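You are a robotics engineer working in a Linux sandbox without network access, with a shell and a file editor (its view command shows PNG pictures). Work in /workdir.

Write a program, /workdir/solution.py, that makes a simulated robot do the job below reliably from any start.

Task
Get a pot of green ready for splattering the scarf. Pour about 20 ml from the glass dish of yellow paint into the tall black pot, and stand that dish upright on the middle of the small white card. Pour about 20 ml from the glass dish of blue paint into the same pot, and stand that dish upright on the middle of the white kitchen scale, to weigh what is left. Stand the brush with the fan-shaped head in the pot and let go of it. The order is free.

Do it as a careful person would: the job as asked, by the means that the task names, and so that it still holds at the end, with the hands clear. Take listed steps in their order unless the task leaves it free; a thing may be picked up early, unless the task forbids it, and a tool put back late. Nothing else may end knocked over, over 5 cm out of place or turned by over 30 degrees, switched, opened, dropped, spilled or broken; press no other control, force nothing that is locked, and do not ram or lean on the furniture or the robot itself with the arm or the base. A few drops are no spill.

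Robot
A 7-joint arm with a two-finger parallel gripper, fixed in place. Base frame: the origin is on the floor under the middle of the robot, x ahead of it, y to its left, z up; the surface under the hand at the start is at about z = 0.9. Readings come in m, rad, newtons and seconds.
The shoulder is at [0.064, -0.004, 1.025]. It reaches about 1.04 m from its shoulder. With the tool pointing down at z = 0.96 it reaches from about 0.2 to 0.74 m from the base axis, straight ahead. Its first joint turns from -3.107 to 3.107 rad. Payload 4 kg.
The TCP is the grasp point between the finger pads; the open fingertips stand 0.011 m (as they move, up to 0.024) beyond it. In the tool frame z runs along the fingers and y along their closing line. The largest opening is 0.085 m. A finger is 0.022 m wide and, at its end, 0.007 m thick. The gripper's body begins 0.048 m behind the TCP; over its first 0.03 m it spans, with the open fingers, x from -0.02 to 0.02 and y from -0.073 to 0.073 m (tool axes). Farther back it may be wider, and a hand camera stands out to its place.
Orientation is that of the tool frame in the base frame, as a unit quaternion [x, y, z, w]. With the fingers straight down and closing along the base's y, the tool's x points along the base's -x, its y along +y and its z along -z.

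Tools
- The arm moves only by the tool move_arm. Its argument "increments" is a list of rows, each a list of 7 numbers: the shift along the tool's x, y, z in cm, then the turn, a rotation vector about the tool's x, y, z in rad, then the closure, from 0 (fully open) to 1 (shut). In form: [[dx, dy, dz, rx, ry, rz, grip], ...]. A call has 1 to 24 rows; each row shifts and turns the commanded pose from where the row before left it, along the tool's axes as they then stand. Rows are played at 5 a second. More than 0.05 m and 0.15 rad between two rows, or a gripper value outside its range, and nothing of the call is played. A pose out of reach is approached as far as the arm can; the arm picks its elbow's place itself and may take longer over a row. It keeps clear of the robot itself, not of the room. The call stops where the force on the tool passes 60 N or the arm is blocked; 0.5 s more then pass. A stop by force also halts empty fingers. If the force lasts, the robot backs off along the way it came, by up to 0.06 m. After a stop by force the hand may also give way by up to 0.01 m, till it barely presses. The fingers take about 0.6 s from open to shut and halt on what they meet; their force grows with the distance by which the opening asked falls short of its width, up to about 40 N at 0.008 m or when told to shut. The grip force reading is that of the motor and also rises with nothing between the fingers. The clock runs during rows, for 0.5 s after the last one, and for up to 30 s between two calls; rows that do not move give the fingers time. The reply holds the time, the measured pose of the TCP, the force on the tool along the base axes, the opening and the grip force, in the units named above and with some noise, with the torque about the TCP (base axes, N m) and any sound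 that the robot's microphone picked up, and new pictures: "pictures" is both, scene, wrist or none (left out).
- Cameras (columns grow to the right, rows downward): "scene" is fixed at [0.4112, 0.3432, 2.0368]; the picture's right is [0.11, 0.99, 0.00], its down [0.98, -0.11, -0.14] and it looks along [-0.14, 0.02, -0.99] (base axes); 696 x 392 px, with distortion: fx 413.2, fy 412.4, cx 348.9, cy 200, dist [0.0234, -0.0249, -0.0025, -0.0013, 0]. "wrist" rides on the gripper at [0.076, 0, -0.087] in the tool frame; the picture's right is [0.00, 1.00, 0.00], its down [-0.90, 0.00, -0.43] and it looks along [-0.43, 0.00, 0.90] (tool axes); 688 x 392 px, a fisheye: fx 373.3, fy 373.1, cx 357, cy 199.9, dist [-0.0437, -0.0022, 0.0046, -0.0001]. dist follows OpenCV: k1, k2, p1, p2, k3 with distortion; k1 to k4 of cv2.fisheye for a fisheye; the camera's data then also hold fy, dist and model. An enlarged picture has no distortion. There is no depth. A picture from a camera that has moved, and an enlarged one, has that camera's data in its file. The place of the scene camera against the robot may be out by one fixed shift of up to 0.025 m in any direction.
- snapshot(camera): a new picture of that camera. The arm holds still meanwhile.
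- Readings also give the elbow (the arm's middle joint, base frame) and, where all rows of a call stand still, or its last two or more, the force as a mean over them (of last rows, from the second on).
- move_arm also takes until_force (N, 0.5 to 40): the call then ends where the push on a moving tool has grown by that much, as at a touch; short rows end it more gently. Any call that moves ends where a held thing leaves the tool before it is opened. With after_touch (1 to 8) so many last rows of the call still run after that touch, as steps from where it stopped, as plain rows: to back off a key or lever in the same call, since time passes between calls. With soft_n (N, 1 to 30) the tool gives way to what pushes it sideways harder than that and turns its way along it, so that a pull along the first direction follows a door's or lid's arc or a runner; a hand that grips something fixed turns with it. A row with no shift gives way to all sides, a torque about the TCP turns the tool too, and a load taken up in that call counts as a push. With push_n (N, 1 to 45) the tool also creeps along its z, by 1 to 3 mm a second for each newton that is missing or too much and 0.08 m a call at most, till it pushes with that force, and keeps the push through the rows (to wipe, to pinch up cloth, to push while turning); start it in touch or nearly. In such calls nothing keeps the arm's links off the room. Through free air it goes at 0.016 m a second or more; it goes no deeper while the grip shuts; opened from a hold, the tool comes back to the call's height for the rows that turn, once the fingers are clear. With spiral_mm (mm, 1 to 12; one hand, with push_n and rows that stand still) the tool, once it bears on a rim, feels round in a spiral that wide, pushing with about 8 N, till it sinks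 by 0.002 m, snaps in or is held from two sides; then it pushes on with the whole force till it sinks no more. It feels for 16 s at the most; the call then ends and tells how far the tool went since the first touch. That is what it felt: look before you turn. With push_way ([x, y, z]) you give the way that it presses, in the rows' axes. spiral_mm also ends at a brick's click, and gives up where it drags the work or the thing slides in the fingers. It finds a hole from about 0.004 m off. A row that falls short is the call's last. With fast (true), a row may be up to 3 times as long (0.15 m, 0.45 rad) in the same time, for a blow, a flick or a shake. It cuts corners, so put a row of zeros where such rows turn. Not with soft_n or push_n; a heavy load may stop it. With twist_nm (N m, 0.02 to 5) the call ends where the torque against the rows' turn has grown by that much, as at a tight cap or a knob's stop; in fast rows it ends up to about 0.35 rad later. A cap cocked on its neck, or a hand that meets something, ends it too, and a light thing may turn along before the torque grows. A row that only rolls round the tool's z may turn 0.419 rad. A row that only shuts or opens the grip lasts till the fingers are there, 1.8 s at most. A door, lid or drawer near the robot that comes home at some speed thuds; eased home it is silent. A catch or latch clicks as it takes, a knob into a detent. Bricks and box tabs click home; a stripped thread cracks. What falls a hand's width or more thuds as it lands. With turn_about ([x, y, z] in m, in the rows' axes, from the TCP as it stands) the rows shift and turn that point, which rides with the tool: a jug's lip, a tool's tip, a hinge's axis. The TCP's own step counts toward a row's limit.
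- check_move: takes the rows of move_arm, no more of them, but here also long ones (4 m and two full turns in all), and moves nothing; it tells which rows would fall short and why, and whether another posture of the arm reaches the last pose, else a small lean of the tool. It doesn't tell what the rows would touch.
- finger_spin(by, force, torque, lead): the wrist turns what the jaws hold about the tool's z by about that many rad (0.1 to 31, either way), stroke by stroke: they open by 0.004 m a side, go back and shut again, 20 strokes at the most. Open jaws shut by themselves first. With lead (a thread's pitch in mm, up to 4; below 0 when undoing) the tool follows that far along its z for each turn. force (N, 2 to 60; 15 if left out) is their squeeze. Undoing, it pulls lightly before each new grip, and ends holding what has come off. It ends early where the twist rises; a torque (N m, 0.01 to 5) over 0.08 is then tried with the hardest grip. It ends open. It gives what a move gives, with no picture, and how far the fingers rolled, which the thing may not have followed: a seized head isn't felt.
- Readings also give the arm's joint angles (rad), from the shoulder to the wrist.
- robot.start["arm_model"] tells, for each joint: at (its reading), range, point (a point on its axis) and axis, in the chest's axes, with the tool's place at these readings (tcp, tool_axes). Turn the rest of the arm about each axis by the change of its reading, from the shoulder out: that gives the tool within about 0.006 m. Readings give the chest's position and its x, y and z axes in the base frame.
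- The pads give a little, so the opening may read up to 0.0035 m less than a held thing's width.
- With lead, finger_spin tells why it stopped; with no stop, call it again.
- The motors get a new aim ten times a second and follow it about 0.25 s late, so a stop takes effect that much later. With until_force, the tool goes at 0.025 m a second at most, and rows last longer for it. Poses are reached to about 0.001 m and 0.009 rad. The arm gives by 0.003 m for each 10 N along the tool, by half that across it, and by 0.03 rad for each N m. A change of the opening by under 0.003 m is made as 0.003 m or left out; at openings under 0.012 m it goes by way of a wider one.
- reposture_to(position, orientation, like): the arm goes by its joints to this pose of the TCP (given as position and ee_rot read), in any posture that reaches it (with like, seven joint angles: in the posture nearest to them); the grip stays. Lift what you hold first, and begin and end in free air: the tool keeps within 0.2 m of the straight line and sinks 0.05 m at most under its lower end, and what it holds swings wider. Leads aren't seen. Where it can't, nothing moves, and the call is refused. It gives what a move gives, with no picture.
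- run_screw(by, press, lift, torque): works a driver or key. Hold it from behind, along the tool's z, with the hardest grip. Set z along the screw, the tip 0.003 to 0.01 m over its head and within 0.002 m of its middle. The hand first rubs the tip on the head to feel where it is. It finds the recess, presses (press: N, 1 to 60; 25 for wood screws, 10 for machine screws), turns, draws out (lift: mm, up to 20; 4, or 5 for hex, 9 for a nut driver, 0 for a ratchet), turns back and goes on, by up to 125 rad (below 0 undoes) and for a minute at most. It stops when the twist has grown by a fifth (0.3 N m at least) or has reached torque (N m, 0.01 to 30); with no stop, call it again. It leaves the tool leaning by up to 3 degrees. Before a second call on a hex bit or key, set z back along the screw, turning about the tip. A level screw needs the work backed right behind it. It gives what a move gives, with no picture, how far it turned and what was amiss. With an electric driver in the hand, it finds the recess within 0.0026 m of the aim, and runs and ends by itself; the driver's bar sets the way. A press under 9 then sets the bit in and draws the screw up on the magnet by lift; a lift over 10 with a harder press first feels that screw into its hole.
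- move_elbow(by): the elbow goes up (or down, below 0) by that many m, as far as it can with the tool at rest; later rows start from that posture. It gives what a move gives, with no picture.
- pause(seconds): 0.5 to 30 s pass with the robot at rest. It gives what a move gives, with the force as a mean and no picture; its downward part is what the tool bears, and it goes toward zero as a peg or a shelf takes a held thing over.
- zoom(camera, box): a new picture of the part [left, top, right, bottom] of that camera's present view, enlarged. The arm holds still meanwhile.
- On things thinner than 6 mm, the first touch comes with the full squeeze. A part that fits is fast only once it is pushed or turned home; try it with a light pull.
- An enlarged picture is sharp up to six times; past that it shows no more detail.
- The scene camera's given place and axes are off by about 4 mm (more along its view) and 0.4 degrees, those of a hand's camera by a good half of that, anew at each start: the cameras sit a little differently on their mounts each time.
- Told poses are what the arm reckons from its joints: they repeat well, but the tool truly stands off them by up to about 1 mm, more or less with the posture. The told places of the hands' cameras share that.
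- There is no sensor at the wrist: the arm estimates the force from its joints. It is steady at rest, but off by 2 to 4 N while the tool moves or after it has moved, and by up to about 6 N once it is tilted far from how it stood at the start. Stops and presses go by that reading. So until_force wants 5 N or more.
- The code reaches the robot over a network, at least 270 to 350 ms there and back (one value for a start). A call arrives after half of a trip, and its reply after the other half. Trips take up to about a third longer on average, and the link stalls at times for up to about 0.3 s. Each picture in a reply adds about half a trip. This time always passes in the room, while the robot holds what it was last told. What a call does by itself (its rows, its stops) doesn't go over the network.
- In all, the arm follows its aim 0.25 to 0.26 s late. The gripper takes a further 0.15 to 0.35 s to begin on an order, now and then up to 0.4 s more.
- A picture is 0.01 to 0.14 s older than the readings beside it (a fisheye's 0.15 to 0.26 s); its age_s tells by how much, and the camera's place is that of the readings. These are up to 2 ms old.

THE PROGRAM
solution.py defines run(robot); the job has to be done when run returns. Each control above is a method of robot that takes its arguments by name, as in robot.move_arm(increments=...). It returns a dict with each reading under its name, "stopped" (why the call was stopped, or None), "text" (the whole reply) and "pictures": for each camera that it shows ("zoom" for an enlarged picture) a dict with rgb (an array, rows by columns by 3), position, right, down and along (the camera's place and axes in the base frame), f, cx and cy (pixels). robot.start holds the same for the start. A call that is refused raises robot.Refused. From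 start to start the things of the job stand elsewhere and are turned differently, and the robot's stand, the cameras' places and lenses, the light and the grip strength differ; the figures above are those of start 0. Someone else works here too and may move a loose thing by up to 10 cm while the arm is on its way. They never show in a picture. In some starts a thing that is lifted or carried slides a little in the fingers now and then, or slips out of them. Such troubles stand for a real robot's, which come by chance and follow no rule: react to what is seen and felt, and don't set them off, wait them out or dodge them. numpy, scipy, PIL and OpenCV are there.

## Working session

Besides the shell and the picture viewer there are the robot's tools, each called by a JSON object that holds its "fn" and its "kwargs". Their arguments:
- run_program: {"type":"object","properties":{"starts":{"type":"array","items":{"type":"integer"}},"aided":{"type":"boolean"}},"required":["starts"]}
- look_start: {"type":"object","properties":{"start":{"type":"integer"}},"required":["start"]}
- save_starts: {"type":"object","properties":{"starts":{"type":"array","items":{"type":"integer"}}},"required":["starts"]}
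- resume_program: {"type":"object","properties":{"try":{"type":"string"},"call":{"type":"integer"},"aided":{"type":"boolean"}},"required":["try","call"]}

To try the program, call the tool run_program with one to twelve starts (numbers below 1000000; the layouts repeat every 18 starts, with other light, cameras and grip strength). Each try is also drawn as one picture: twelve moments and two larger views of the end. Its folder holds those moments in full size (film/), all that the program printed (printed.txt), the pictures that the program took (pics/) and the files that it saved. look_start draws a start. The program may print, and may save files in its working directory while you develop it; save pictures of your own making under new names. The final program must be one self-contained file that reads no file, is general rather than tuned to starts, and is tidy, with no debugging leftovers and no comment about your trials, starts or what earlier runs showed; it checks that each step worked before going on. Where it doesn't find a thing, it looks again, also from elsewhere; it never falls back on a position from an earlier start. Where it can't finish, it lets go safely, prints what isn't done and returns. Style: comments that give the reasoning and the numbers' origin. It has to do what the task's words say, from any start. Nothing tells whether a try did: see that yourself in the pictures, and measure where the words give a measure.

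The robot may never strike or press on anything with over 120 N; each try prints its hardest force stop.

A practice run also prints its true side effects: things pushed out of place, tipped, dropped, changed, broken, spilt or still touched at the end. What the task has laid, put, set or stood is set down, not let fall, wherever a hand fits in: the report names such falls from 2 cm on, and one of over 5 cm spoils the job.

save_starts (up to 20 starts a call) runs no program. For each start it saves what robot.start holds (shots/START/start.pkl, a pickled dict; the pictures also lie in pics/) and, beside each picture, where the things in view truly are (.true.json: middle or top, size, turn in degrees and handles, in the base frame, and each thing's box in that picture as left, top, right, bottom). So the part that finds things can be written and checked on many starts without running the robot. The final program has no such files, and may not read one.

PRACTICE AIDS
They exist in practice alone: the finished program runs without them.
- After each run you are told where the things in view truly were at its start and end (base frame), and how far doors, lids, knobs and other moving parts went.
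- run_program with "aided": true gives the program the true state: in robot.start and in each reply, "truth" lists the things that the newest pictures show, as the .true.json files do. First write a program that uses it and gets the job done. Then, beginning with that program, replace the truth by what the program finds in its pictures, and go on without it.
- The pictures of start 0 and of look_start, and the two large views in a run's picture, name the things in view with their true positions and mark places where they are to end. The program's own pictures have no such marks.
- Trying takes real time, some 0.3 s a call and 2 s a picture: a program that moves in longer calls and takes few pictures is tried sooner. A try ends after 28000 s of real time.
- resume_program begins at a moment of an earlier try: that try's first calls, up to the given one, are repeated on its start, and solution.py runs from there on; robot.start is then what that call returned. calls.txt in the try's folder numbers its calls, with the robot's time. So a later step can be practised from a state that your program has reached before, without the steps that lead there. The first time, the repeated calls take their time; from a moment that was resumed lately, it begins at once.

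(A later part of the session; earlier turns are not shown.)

```bash
cd /workdir/dev; ls -la; cat build.sh; cat a_head.py; cat b_see.py
```

```text
total 148
drwxr-xr-x 2 agent agent  4096 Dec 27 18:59 .
drwxr-xr-x 7 agent agent  4096 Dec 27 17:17 ..
-rw-r--r-- 1 agent agent  2595 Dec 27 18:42 a_head.py
-rw-r--r-- 1 agent agent  1963 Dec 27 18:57 an.py
-rw-r--r-- 1 agent agent 15142 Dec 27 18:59 b_see.py
-rwxr-xr-x 1 agent agent   300 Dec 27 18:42 build.sh
-rw-r--r-- 1 agent agent  4652 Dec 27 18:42 c_gauge.py
-rw-r--r-- 1 agent agent  6881 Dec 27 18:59 d_arm.py
-rw-r--r-- 1 agent agent  2389 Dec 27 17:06 e1.py
-rw-r--r-- 1 agent agent  3356 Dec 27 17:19 e2.py
-rw-r--r-- 1 agent agent  3157 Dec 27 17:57 e3.py
-rw-r--r-- 1 agent agent  1715 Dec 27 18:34 e4.py
-rw-r--r-- 1 agent agent 19597 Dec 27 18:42 e_job.py
-rw-r--r-- 1 agent agent  1432 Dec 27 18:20 k1.py
-rw-r--r-- 1 agent agent  3090 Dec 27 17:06 lib0.py
-rw-r--r-- 1 agent agent   981 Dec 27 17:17 mont.py
-rw-r--r-- 1 agent agent   901 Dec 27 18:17 p1.py
-rw-r--r-- 1 agent agent  2888 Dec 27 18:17 p2.py
-rw-r--r-- 1 agent agent   918 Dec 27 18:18 p3.py
-rw-r--r-- 1 agent agent  1377 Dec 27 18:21 t1.py
-rw-r--r-- 1 agent agent  1089 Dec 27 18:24 t2.py
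-rw-r--r-- 1 agent agent  1676 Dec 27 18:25 t3.py
-rw-r--r-- 1 agent agent   557 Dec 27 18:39 t4.py
-rw-r--r-- 1 agent agent   366 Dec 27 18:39 t5.py
-rw-r--r-- 1 agent agent  1369 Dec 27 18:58 t6.py
-rw-r--r-- 1 agent agent   720 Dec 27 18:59 t7.py
-rw-r--r-- 1 agent agent  1685 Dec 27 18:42 z_rec.py
-rw-r--r-- 1 agent agent   121 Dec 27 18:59 z_swap.py
#!/bin/bash
cd /workdir/dev
if [ "$1" = dev ]; then cat a_head.py b_see.py c_gauge.py d_arm.py e_job.py z_rec.py $2 > ../solution.py
else cat a_head.py b_see.py c_gauge.py d_arm.py e_job.py > ../solution.py; fi
python3 -c "import ast;ast.parse(open('../solution.py').read())" && wc -l ../solution.py
"""Mix a pot of green: 20 ml of yellow, 20 ml of blue, then the fan brush.

Things are found in top-down views made from the cameras' pictures, and found
again just before they are used, as they may have been moved.  A dish is dosed
by its tilt: the paint's level tells how much it holds, and a dish held at a
given tilt runs down to a known rest.  The level is read again afterwards.

Lengths are in m and angles in rad, in the base frame, unless said otherwise.
The hand's attitude is given by `yaw`, the compass direction of its camera side
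(tool x), and `lean`, by how much the fingers point towards that side.
"""
import cv2
import numpy as np
from scipy import ndimage
from scipy.optimize import least_squares
from scipy.spatial.transform import Rotation

UP = np.array([0.0, 0.0, 1.0])

# The things' sizes, as measured in the cameras' pictures.
TABLE_Z = 0.900
DISH_RADIUS, DISH_HEIGHT = 0.0345, 0.036
RING_RADIUS = 0.0328          # the dark line that shows on the glass rim
BORE_RADIUS, BORE_DEPTH = 0.0301, 0.0296      # the dish's inside
POT_RADIUS, POT_TOP, POT_FLOOR = 0.040, TABLE_Z + 0.125, TABLE_Z + 0.008
CARD_SIZE, CARD_TOP = (0.127, 0.089), TABLE_Z + 0.001
SCALE_SIZE, SCALE_TOP = (0.220, 0.170), TABLE_Z + 0.018
PAN_SHIFT = 0.018             # the display takes one end, so the pan lies off centre
BRUSH_LENGTH, BRUSH_Z = 0.189, TABLE_Z + 0.004

# The arm, from the task's text and its model.
SHOULDER = np.array([0.064, 0.0, 1.025])
HAND_LENGTH = 0.310           # from the wrist's bend to the TCP


class Trouble(Exception):
    """A step did not work out; it may when it is begun anew."""


class Lost(Trouble):
    """A thing was not found, even by a search."""


def heading(yaw):
    return np.array([np.cos(yaw), np.sin(yaw), 0.0])


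def outward(point):
    """The compass direction from the shoulder to a point."""
    return np.arctan2(point[1] - SHOULDER[1], point[0] - SHOULDER[0])


def wrap(angle):
    return (angle + np.pi) % (2 * np.pi) - np.pi


def at_height(point, z):
    return np.array([point[0], point[1], z])


def apart(a, b):
    """The distance of two points as seen from above."""
    return float(np.hypot(a[0] - b[0], a[1] - b[1]))


def ramp(value, zero, one):
    """A soft threshold: 0 at `zero`, 1 at `one`."""
    return np.clip((value - zero) / (one - zero), 0.0, 1.0)


def tool_axes(yaw, lean):
    """The tool's x, y and z axes as the columns of a matrix."""
    ahead = heading(yaw)
    x = ahead * np.cos(lean) + UP * np.sin(lean)
    z = ahead * np.sin(lean) - UP * np.cos(lean)
    return np.column_stack([x, np.cross(z, x), z])


# ------------------------------------------------------------------ seeing

class Picture:
    """A camera's picture that can be asked for the colour at points in the room."""

    def __init__(self, data, reading, on_hand, load=None, side_error=0.0):
        self.data, self.on_hand, self.load = data, on_hand, load
        self.rgb = np.asarray(data["rgb"], np.float32)
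        self.tcp = np.asarray(reading["position"], float)
        self.axes = Rotation.from_quat(reading["ee_rot"]).as_matrix()
        self.eye = np.asarray(data["position"], float) - on_hand * side_error * self.axes[:, 1]
        self.elbow = np.asarray(reading["elbow"], float)
        self.opening = reading["opening"]

    def pixels(self, points):
        """Columns and rows of points, by OpenCV's lens models."""
        cam = self.data
        x, y, z = ((points - self.eye) @ np.asarray(cam[k]) for k in ("right", "down", "along"))
        k = cam.get("dist")
        if k is not None and cam.get("model") == "fisheye":
            r = np.hypot(x, y) + 1e-9
            t = np.arctan2(r, z)
            gain = t * np.polyval([k[3], k[2], k[1], k[0], 1.0], t * t) / r
            a, b = x * gain, y * gain
        else:
            z = np.maximum(z, 1e-3)
            a, b = x / z, y / z
            if k is not None:
                r2 = np.minimum(a * a + b * b, 2.0)   # the polynomial folds back far outside
                gain = np.polyval([k[4], k[1], k[0], 1.0], r2)
                a, b = (a * gain + 2 * k[2] * a * b + k[3] * (r2 + 2 * a * a),
                        b * gain + 2 * k[3] * a * b + k[2] * (r2 + 2 * b * b))
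        return cam["cx"] + cam["f"] * a, cam["cy"] + cam.get("fy", cam["f"]) * b

    def colours(self, points):
        """The colours at a grid of points, and whether each lies inside the picture."""
        u, v = self.pixels(points)
        rows, columns = self.rgb.shape[:2]
        inside = (u >= 1) & (u <= columns - 2) & (v >= 1) & (v <= rows - 2)
        rgb = cv2.remap(self.rgb, u.astype(np.float32), v.astype(np.float32),
                        cv2.INTER_LINEAR, borderMode=cv2.BORDER_REPLICATE)
        return rgb, inside

    def hidden(self, points):
        """Which points the robot itself, or what it holds, keeps from this camera."""
        rays = points - self.eye
        rays /= np.linalg.norm(rays, axis=-1, keepdims=True)

        def passes(centre, radius):
            to_centre = centre - self.eye
            return to_centre @ to_centre - (rays @ to_centre) ** 2 < radius ** 2

        if not self.on_hand:
            wrist = self.tcp - HAND_LENGTH * self.axes[:, 2]
            links = ((self.tcp - 0.04 * self.axes[:, 2], wrist, 0.07),
                     (wrist, self.elbow, 0.05), (self.elbow, SHOULDER, 0.05))
            return np.any([passes(a + (b - a) * s, radius) for a, b, radius in links
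                           for s in np.linspace(0, 1, 8)], axis=0)
        # The fingers fill the view below their tips, but for the gap between them.
        eye, way = (self.eye - self.tcp) @ self.axes, rays @ self.axes
        x_at_tips = eye[0] + way[..., 0] * (0.026 - eye[2]) / np.maximum(way[..., 2], 1e-3)
        y_at_pads = np.abs(way[..., 1]) * (eye[0] + 0.012) / np.maximum(-way[..., 0], 1e-3)
        half_gap = 0.0 if self.load else self.opening / 2 - 0.006
        hidden = (x_at_tips < 0.018) & (y_at_pads >= half_gap) & (y_at_pads < 0.12)
        if self.load == "dish":
            hidden |= passes(self.tcp - 0.010 * UP, 0.041)
        elif self.load == "brush":
            hidden |= np.abs(way[..., 1]) < 0.075     # 1 cm a side at the handle's distance
        return hidden | (rays[..., 2] > -0.45)        # grazing views are too smeared to use

    def paper(self):
        """The colour of the table's brown paper, which all other colours are judged against."""
        pixels = self.rgb[::3, ::3].reshape(-1, 3)
        tint = -np.diff(np.log(pixels + 4), axis=1)
        brown = np.all((tint > 0.1) & (tint < 0.55), axis=1) & (pixels[:, 1] > 45)
        return np.median(pixels[brown], axis=0) if brown.sum() > 50 else pixels.mean(axis=0)


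def side_error(picture):
    """How far along the closing line the hand's camera sees things off their place.

    A dish leaves the open fingers only 8 mm a side, and the camera's mount may
    take half of that.  The fingers truly mirror each other about the TCP.
    """
    step = 0.0002
    y, z = np.meshgrid(np.arange(-400, 401) * step, np.arange(-0.03, 0.006, 0.001))
    finger_sides = np.stack([np.full_like(y, 0.011), y, z], axis=-1)
    rgb, _ = picture.colours(picture.tcp + finger_sides @ picture.axes.T)
    edges = np.tanh(20 * ndimage.gaussian_filter1d(np.log(rgb.mean(-1) + 15), 2, axis=1, order=1))
    shift = max(range(-60, 61), key=lambda n: -np.sum(edges * np.roll(edges[:, ::-1], n, axis=1)))
    return shift * step / 2


def paint_index(rgb, colour):
    """Near 0 for paper, white and grey in any light; about 1 or more for this paint."""
    r, g, b = np.moveaxis(np.log(rgb + 8), -1, 0)
    return 2 * g - b - r if colour == "yellow" else b - r


class TopView:
    """What a picture shows of a level plane within the arm's reach, as a map."""

    STEP = 0.0025             # about the scene camera's pixel on the table

    def __init__(self, picture, z, reach=0.85):
        coarse = self.grid(np.arange(-0.3, 0.9, 0.02), np.arange(-0.9, 0.9, 0.02), z)
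        shown = coarse[picture.colours(coarse)[1] & ~picture.hidden(coarse)]
        low, high = (shown.min(0), shown.max(0)) if len(shown) else (coarse[0, 0],) * 2
        self.points = self.grid(*(np.arange(low[i] - 0.06, high[i] + 0.06, self.STEP)
                                  for i in (0, 1)), z)
        self.rgb, inside = picture.colours(self.points)
        self.seen = (inside & ~picture.hidden(self.points)).astype(np.float32)
        self.paper = picture.paper()
        self.bright = self.rgb / self.paper
        # How far a colour's tint has come on the way from grey (0) to the paper's (1).
        tint = -np.diff(np.log(self.rgb + 4), axis=-1)
        paper_tint = -np.diff(np.log(self.paper + 4))
        brown = tint @ paper_tint / (paper_tint @ paper_tint + 1e-6)
        self.white = ramp(brown, 0.7, 0.4) * ramp(self.bright[..., 2], 1.0, 1.35)
        on_paper = (np.abs(brown - 1.1) < 0.5) * self.seen
        window = (int(0.3 / self.STEP),) * 2
        on_table = cv2.blur(on_paper, window) > 0.25 * cv2.blur(self.seen, window)
        radius = np.hypot(self.points[..., 0], self.points[..., 1])
        self.allowed = on_table & (radius > 0.25) & (radius < reach)

    @staticmethod
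    def grid(xs, ys, z):
        return np.stack([*np.meshgrid(xs, ys), np.full((len(ys), len(xs)), z)], axis=-1)

    def offsets(self, size, yaw=0.0):
        """A pattern's cells, as distances from its middle along and across `yaw`."""
        n = int(size / self.STEP) + 1
        x, y = np.meshgrid(*[np.arange(-n, n + 1) * self.STEP] * 2)
        return x * np.cos(yaw) + y * np.sin(yaw), y * np.cos(yaw) - x * np.sin(yaw)

    def mean(self, values, cells, unseen):
        """The mean of `values` under a pattern, at each place; unseen cells count `unseen`."""
        filled = ((values - unseen) * self.seen).astype(np.float32)
        weights = cells.astype(np.float32) / cells.sum()
        return cv2.filter2D(filled, -1, weights, borderType=cv2.BORDER_CONSTANT) + unseen

    def contrast(self, values, inner, outer):
        """1 where `values` fill the inner cells and none of the outer; unseen parts give 0.3."""
        return self.mean(values, inner, 0.65) - self.mean(values, outer, 0.35)

    def peak(self, score):
        """The best score and its place: the middle of its plateau."""
        score = np.where(self.allowed, score, -1.0)
        best = np.unravel_index(score.argmax(), score.shape)
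        labels, _ = ndimage.label(score > score[best] - 0.04)
        return float(score[best]), self.points[labels == labels[best]].mean(axis=0)


class Place:
    """Where a thing is; `yaw` is the direction of its length, if it has one."""

    def __init__(self, point, yaw=0.0, score=0.0):
        self.point, self.yaw, self.score = np.asarray(point, float), yaw, score


def find_dish(picture, colour, floor=TABLE_Z):
    """A disc of paint as wide as a dish's bore, about 2 cm above what the dish stands on."""
    view = TopView(picture, floor + 0.02)
    radius = np.hypot(*view.offsets(0.055))
    paint = ramp(paint_index(view.rgb, colour), 0.35, 0.6) * (view.bright.max(-1) > 0.7)
    score, point = view.peak(view.contrast(paint, radius < 0.030, np.abs(radius - 0.048) < 0.005))
    return Place(point, score=score) if score > 0.6 else None


def find_pot(picture):
    """The pot's dark mouth.  Its glossy outside mirrors the table and is of no use."""
    view = TopView(picture, POT_TOP, reach=0.78)
    radius = np.hypot(*view.offsets(0.055))
    dark = ramp(view.bright[..., ::2].mean(-1), 0.55, 0.35)    # not green, which the paint gives
    score, point = view.peak(view.contrast(dark, radius < 0.036, np.abs(radius - 0.046) < 0.005))
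    return Place(point, score=score) if score > 0.52 else None


def find_white_rectangle(view, size):
    """Only a band along the outline counts, so a thing standing in the middle does no harm."""
    found = []
    for yaw in np.radians(np.arange(0, 180, 5)):
        along, across = view.offsets(np.hypot(*size) / 2 + 0.015, yaw)
        beyond = np.maximum(np.abs(along) - size[0] / 2, np.abs(across) - size[1] / 2)
        score, point = view.peak(view.contrast(view.white, np.abs(beyond + 0.006) < 0.005,
                                               np.abs(beyond - 0.007) < 0.006))
        found.append(Place(point, yaw, score))
    best = max(found, key=lambda place: place.score)
    return best if best.score > 0.62 else None


def find_card(picture):
    return find_white_rectangle(TopView(picture, CARD_TOP), CARD_SIZE)


def find_scale(picture):
    """The scale's body; `yaw` points from its display to its pan."""
    view = TopView(picture, SCALE_TOP)
    scale = find_white_rectangle(view, SCALE_SIZE)
    if scale is None:
        return None
    offset = view.points - scale.point
    along, across = offset @ heading(scale.yaw), offset @ heading(scale.yaw + np.pi / 2)
    marked = {}
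    for side in (1, -1):
        end = (np.abs(side * along - 0.085) < 0.015) & (np.abs(across) < 0.068)
        if view.seen[end].mean() > 0.9:
            red = view.rgb[end][:, 0]
            marked[side] = np.mean(red < 0.85 * np.percentile(red, 70))
    # Display and button cover a third of their end, the maker's name a twentieth of the other.
    if len(marked) == 2:
        display = max(marked, key=marked.get)
    elif marked:
        (side, share), = marked.items()
        display = side if share > 0.18 else -side
    else:
        display = -np.sign(np.cos(scale.yaw - outward(scale.point)))   # facing its user
    scale.yaw += np.pi * (display > 0)
    return scale


def find_brush(picture):
    """The brush's middle; `yaw` points from its tail to its head."""
    view = TopView(picture, BRUSH_Z)
    # The handle is a thin ridge in the blue channel, which the brown paper is poor in.
    blue = np.log(view.rgb[..., 2] + 8)
    ridge = ramp(blue - cv2.morphologyEx(blue, cv2.MORPH_OPEN, np.ones((7, 7))), 0.1, 0.45)
    found = []
    for yaw in np.radians(np.arange(0, 180, 4)):
        along, across = view.offsets(0.075, yaw)
        beside = view.mean(np.maximum(view.white, ridge),
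                           (np.abs(along) < 0.07) & (np.abs(np.abs(across) - 0.012) < 0.004), 0.35)
        score, point = view.peak(view.mean(ridge, (np.abs(along) < 0.07) & (np.abs(across) < 0.002),
                                           0.3) - beside)
        found.append(Place(point, yaw, score))
    brush = max(found, key=lambda place: place.score)
    return trace_brush(picture, brush) if brush.score > 0.45 else None


def trace_brush(picture, brush):
    """Lay the line exactly on the handle, then tell the head from the tail."""
    along, across = np.arange(-0.15, 0.15, 0.001), np.arange(-0.016, 0.0161, 0.0005)
    middle = np.abs(across) < 0.008
    for _ in range(3):
        ahead, left = heading(brush.yaw), heading(brush.yaw + np.pi / 2)
        points = brush.point + along[:, None, None] * ahead + across[None, :, None] * left
        rgb, inside = picture.colours(points)
        seen = inside & ~picture.hidden(points)
        blue = np.log(rgb[..., 2] + 8)
        ground = np.maximum(blue[:, :8].mean(1), blue[:, -8:].mean(1))
        handle = ramp(blue - ground[:, None], 0.15, 0.45) * seen * middle
        weight = handle.sum(1) * (np.abs(along) < 0.06)
        if np.count_nonzero(weight) < 30:
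            return None
        slope, shift = np.polyfit(along, handle @ across / (handle.sum(1) + 1e-6), 1, w=weight)
        brush.point, brush.yaw = brush.point + shift * left, brush.yaw + np.arctan(slope)
    white = handle.max(1)
    bristles = (ramp(paint_index(rgb, "yellow"), 0.08, 0.25) * seen)[:, np.abs(across) < 0.01].mean(1)

    def between(values, way, tail, near, far):
        from_tail = (along - tail) * way
        return values[(from_tail >= near) & (from_tail < far)].mean()

    # From the tail: nothing before it, 14 cm of white, a metal ferrule, 2 cm of tan bristles.
    fit, way, tail = max(
        (between(white, way, tail, 0, 0.14) + between(white, way, tail, 0, 0.01) / 2
         - between(white, way, tail, -0.01, 0) / 2 - between(white, way, tail, 0.172, 0.187) / 2
         + between(bristles, way, tail, 0.172, 0.187), way, tail)
        for way in (1, -1) for tail in -way * np.arange(0.04, 0.125, 0.001))
    # The scene camera is too far off to show bristles; it only says where to look.
    if picture.on_hand and between(bristles, way, tail, 0.172, 0.187) < 0.15:
        return None
    return Place(brush.point + (tail + way * BRUSH_LENGTH / 2) * heading(brush.yaw),
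                 brush.yaw + np.pi * (way < 0), fit)


def wall_hides_handle(picture, pot):
    """Seen from the side, the pot's dark wall lies in front of a brush that is inside."""
    facing = np.arctan2(*(picture.eye - pot.point)[1::-1])
    wall = np.array([[pot.point + POT_RADIUS * heading(facing + angle) - down * UP
                      for angle in np.linspace(-0.5, 0.5, 41)] for down in (0.008, 0.012, 0.016)])
    rgb, inside = picture.colours(wall)
    ratio = np.percentile(rgb.mean(-1), 95) / np.median(picture.rgb)
    print("DBG wall", inside.mean(), ratio)
    return True


def handle_in_mouth(picture, pot):
    """Seen from above, a standing brush's white handle crosses the pot's dark mouth."""
    view = TopView(picture, POT_TOP)
    mouth = np.linalg.norm(view.points - pot.point, axis=-1) < POT_RADIUS - 0.008
    print("DBG mouth", np.sum(view.bright[mouth][:, 2] > 0.9), np.sum(view.bright[mouth][:, 2] > 0.6), mouth.sum())
    return True


FINDERS = {"yellow": lambda picture: find_dish(picture, "yellow"),
           "blue": lambda picture: find_dish(picture, "blue"),
           "pot": find_pot, "card": find_card, "scale": find_scale, "brush": find_brush}
```

```bash
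cd /workdir/dev; cat c_gauge.py; cat d_arm.py
```

```text
# ---------------------------------------------------------- gauging a dish

class Rim:
    """A dish's rim: its middle, and its pitch (above 0: the side towards `yaw` hangs low)."""

    def __init__(self, centre, yaw, pitch=0.0):
        self.centre, self.yaw, self.pitch = np.asarray(centre, float), yaw, pitch
        self.left = heading(yaw + np.pi / 2)
        self.ahead = heading(yaw) * np.cos(pitch) - UP * np.sin(pitch)
        self.axis = np.cross(self.ahead, self.left)

    def spokes(self, angles):
        return np.outer(np.cos(angles), self.ahead) + np.outer(np.sin(angles), self.left)


def fit_rim(picture, guess, free_pitch=False):
    """Fit the dark ring on the rim; its known radius gives the distance too."""
    angles = np.linspace(0, 2 * np.pi, 120, endpoint=False)
    step = 0.0001

    def ring_response(rim, radii):
        points = rim.centre + rim.spokes(angles)[:, None] * radii[None, :, None]
        rgb, inside = picture.colours(points)
        light = ndimage.gaussian_filter1d(np.log(rgb.max(-1) + 15), 3, axis=1)
        flanks = np.minimum(np.roll(light, 13, 1), np.roll(light, -13, 1))   # ring: 1.6 mm wide
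        return points, np.clip(flanks - light, 0, 0.6) * inside

    # First the circle, shifted and scaled, that gathers the most of the ring.
    rim = guess
    for grain in (0.0009, 0.0003):
        radii = RING_RADIUS + np.arange(-25 * grain, 25 * grain, step)
        response = ndimage.gaussian_filter1d(ring_response(rim, radii)[1], 0.6 * grain / step, axis=1)
        grid = np.arange(-10, 11) * grain
        shifts = np.stack(np.meshgrid(grid, grid, grid / 2), axis=-1).reshape(-1, 3)
        circles = RING_RADIUS + shifts @ [np.cos(angles), np.sin(angles), np.ones_like(angles)]
        cells = np.clip(np.rint((circles - radii[0]) / step).astype(int), 0, len(radii) - 1)
        dx, dy, dr = shifts[response[np.arange(len(angles)), cells].sum(1).argmax()]
        apparent = rim.centre + dx * rim.ahead + dy * rim.left
        rim = Rim(picture.eye + (apparent - picture.eye) * RING_RADIUS / (RING_RADIUS + dr),
                  rim.yaw, rim.pitch)
    # Then the pose that puts the ring's point on each spoke at the ring's radius.
    for _ in range(3):
        points, response = ring_response(rim, RING_RADIUS + np.arange(-28, 29) * step)
        weights = response[:, 13:-13] ** 2
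        clear = weights.max(1) > 0.2 ** 2
        if clear.sum() < 30:
            return None
        found = np.einsum("ij,ijk->ik", weights[clear], points[clear, 13:-13])
        rays = found / weights[clear].sum(1, keepdims=True) - picture.eye

        def posed(x):
            return Rim(x[:3], guess.yaw, x[3] if free_pitch else guess.pitch)

        def misses(x):
            pose = posed(x)
            depth = (pose.centre - picture.eye) @ pose.axis / (rays @ pose.axis)
            hits = picture.eye + rays * depth[:, None]
            return np.linalg.norm(hits - pose.centre, axis=1) - RING_RADIUS

        fit = least_squares(misses, [*rim.centre, rim.pitch], loss="cauchy", f_scale=0.00015,
                            x_scale=[1, 1, 1, 30])
        rim = posed(fit.x)
    return rim if np.sum(np.abs(fit.fun) < 0.0004) >= 30 else None


def paint_depth(picture, rim, colour):
    """How far the paint lies below the middle of the rim, read off the far wall.

    Paint that has wetted the wall stays there as a streaky film with half the
    colour at most, so the level is where the colour comes to its full strength.
    """
    wall = rim.centre + BORE_RADIUS * rim.spokes(np.radians(np.arange(120, 241, 1.0)))
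    depths = np.arange(0.004, 0.034, 0.0001)
    down = (wall[:, 2, None] - rim.centre[2] + depths) / rim.axis[2]
    rgb, inside = picture.colours(wall[:, None] - down[..., None] * rim.axis)
    paint = np.percentile(paint_index(rgb, colour) * inside, 35, axis=0)
    if paint.max() < 0.75:
        return None           # too little is left to cover the floor
    return float(depths[np.argmax(paint > 0.68 * paint.max())])


def tilt_for(depth):
    """The tilt at which a dish runs down so far that, upright again, its paint lies at `depth`.

    What stays is the wedge under a level plane; the flow stops with that plane
    1.7 mm over the lip, as weighing a dish after tilts of 30 to 49 degrees gives.
    """
    tilts = np.radians(np.arange(5.0, 76.0))
    from_lip = np.linspace(0, 2 * BORE_RADIUS, 121)
    widths = np.sqrt(np.abs(from_lip * (2 * BORE_RADIUS - from_lip)))
    heights = np.maximum(BORE_DEPTH + 0.0017 - np.outer(np.tan(tilts), from_lip), 0)
    return float(np.interp(depth, BORE_DEPTH - np.average(heights, axis=1, weights=widths), tilts))


# ------------------------------------------------------------------ moving

class Pose:
    """An attitude of the hand, with the tool point `pivot` put at `point`."""

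    def __init__(self, point, yaw, lean, roll=0.0, pivot=(0.0, 0.0, 0.0)):
        self.point, self.pivot = np.asarray(point, float), np.asarray(pivot, float)
        self.yaw, self.lean, self.roll = yaw, lean, roll
        self.axes = Rotation.from_rotvec(roll * heading(yaw)).as_matrix() @ tool_axes(yaw, lean)
        self.tcp = self.point - self.axes @ self.pivot

    @classmethod
    def of(cls, point, axes, near_yaw, pivot=(0.0, 0.0, 0.0)):
        """Yaw is counted on past a half turn, as the last joint cannot go round and round."""
        yaw = near_yaw + wrap(np.arctan2(axes[0, 1], -axes[1, 1]) - near_yaw)
        return cls(point, yaw, np.arctan2(axes[2, 0], -axes[2, 2]), -np.arcsin(axes[2, 1]), pivot)

    def where(self, tool_point):
        return self.tcp + np.asarray(tool_point) @ self.axes.T

    def moved(self, shift):
        return Pose(self.point + shift, self.yaw, self.lean, self.roll, self.pivot)

    def at(self, z):
        return self.moved((z - self.point[2]) * UP)

    def towards(self, goal, shares):
        """Poses on the way to `goal`.  Its pivot swings round the shoulder, clear of the robot."""
        def polar(pose):
            point = pose.where(goal.pivot)
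            return np.array([outward(point), apart(point, SHOULDER), point[2],
                             pose.yaw, pose.lean, pose.roll])

        start, change = polar(self), polar(goal) - polar(self)
        return [Pose(at_height(SHOULDER + radius * heading(azimuth), z), *angles, goal.pivot)
                for azimuth, radius, z, *angles in start + np.outer(shares, change)]


class Arm:
    """The robot's controls in terms of poses, with every move and every hold checked."""

    # The opening on a dish and on the brush's handle, with the pads' give.
    OPENINGS = {"dish": (0.058, 0.073), "brush": (0.0025, 0.012)}

    def __init__(self, robot):
        self.robot, self.grip, self.load = robot, 0.0, None
        start = robot.start
        self.take(start, outward(start["position"]) + start["joint angles"][6])
        self.side_error = side_error(Picture(start["pictures"]["wrist"], start, True))

    def take(self, reading, near_yaw):
        self.reading = reading
        axes = Rotation.from_quat(reading["ee_rot"]).as_matrix()
        self.pose = Pose.of(reading["position"], axes, near_yaw)

    def call(self, control, **arguments):
        try:
            return getattr(self.robot, control)(**arguments)
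        except self.robot.Refused as refusal:
            raise Trouble(f"{control} was refused: {refusal}") from None

    def check_hold(self):
        if self.load:
            least, most = self.OPENINGS[self.load]
            gone = "left the tool" in (self.reading["stopped"] or "")
            if gone or not least < self.reading["opening"] < most:
                load, self.load = self.load, None
                raise Trouble(f"the {load} is not in the fingers")

    def rows(self, poses):
        return [[*map(float, (b.tcp - a.tcp) @ a.axes * 100),
                 *map(float, Rotation.from_matrix(a.axes.T @ b.axes).as_rotvec()), self.grip]
                for a, b in zip([self.pose, *poses], poses)]

    def can_follow(self, goals):
        shares = np.linspace(0, 1, min(24 // len(goals), 6) + 1)[1:]
        poses = [pose for a, b in zip([self.pose, *goals], goals) for pose in a.towards(b, shares)]
        return "fall short" not in self.call("check_move", increments=self.rows(poses))["text"]

    def glide(self, goal, speed, spin, **options):
        """Go to `goal`, easing in and out so that paint doesn't slosh; tell why it stopped."""
        start = self.pose
        steps = np.array(self.rows(start.towards(goal, np.arange(1, 17) / 16)))
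        seconds = 16 * np.pi / 2 * max(np.linalg.norm(steps[:, :3], axis=1).max() / 100 / speed,
                                       np.linalg.norm(steps[:, 3:6], axis=1).max() / spin)
        rows = max(int(np.ceil(5 * seconds)), 3)
        calls = int(np.ceil(rows / 24))       # the arm rests between calls, so each one is eased
        eased = (1 - np.cos(np.linspace(0, np.pi, int(np.ceil(rows / calls)) + 1)[1:])) / 2
        for done in range(calls):
            poses = start.towards(goal, (done + eased) / calls)
            self.take(self.call("move_arm", increments=self.rows(poses), pictures="none", **options),
                      poses[len(poses) // 2].yaw)
            self.check_hold()
            if self.reading["stopped"]:
                break
        return self.reading["stopped"]

    def move(self, goal, speed=0.22, spin=0.65):
        """A move through free air.  The top speeds lie just under the limits of a row."""
        for _ in range(2):
            stopped = self.glide(goal, speed, spin)
            if stopped:
                raise Trouble(stopped)
            askew = Rotation.from_matrix(self.pose.axes.T @ goal.axes).magnitude()
            if np.linalg.norm(self.pose.tcp - goal.tcp) < 0.003 and askew < 0.02:
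                return
        raise Trouble("the arm does not get to its pose")

    def feel(self, goal, speed=0.012):
        """Creep towards `goal`; tell whether something was in the way.

        The force reading swings by up to 4 N either way in motion, so 9 N is
        asked for, and a touch counts only if a second push gets no farther.
        """
        for push in range(5):
            before = self.pose.tcp
            if not self.glide(goal, speed, 0.2, until_force=9):
                return False
            if push and np.linalg.norm(self.pose.tcp - before) < 0.002:
                break
        return True

    def fingers(self, grip, load=None):
        self.grip, self.load = grip, load
        rows = [[0.0] * 6 + [grip]] * 3
        self.take(self.call("move_arm", increments=rows, pictures="none"), self.pose.yaw)
        self.check_hold()

    def wait(self, seconds):
        self.take(self.call("pause", seconds=seconds), self.pose.yaw)
        self.check_hold()

    def unwind(self, goal):
        """Go by the joints to the posture with the elbow up and the last joint at mid range."""
        like = [float(outward(goal.tcp)), 0.4, 0.0, 1.2, 0.0, 1.2, 0.0]
        orientation = Rotation.from_matrix(goal.axes).as_quat()
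        self.take(self.call("reposture_to", position=goal.tcp.tolist(),
                            orientation=orientation.tolist(), like=like), goal.yaw)

    def picture(self, camera, box=None):
        reply = (self.call("zoom", camera=camera, box=box) if box
                 else self.call("snapshot", camera=camera))
        return Picture(reply["pictures"]["zoom" if box else camera], self.reading,
                       camera == "wrist", self.load, self.side_error)
```

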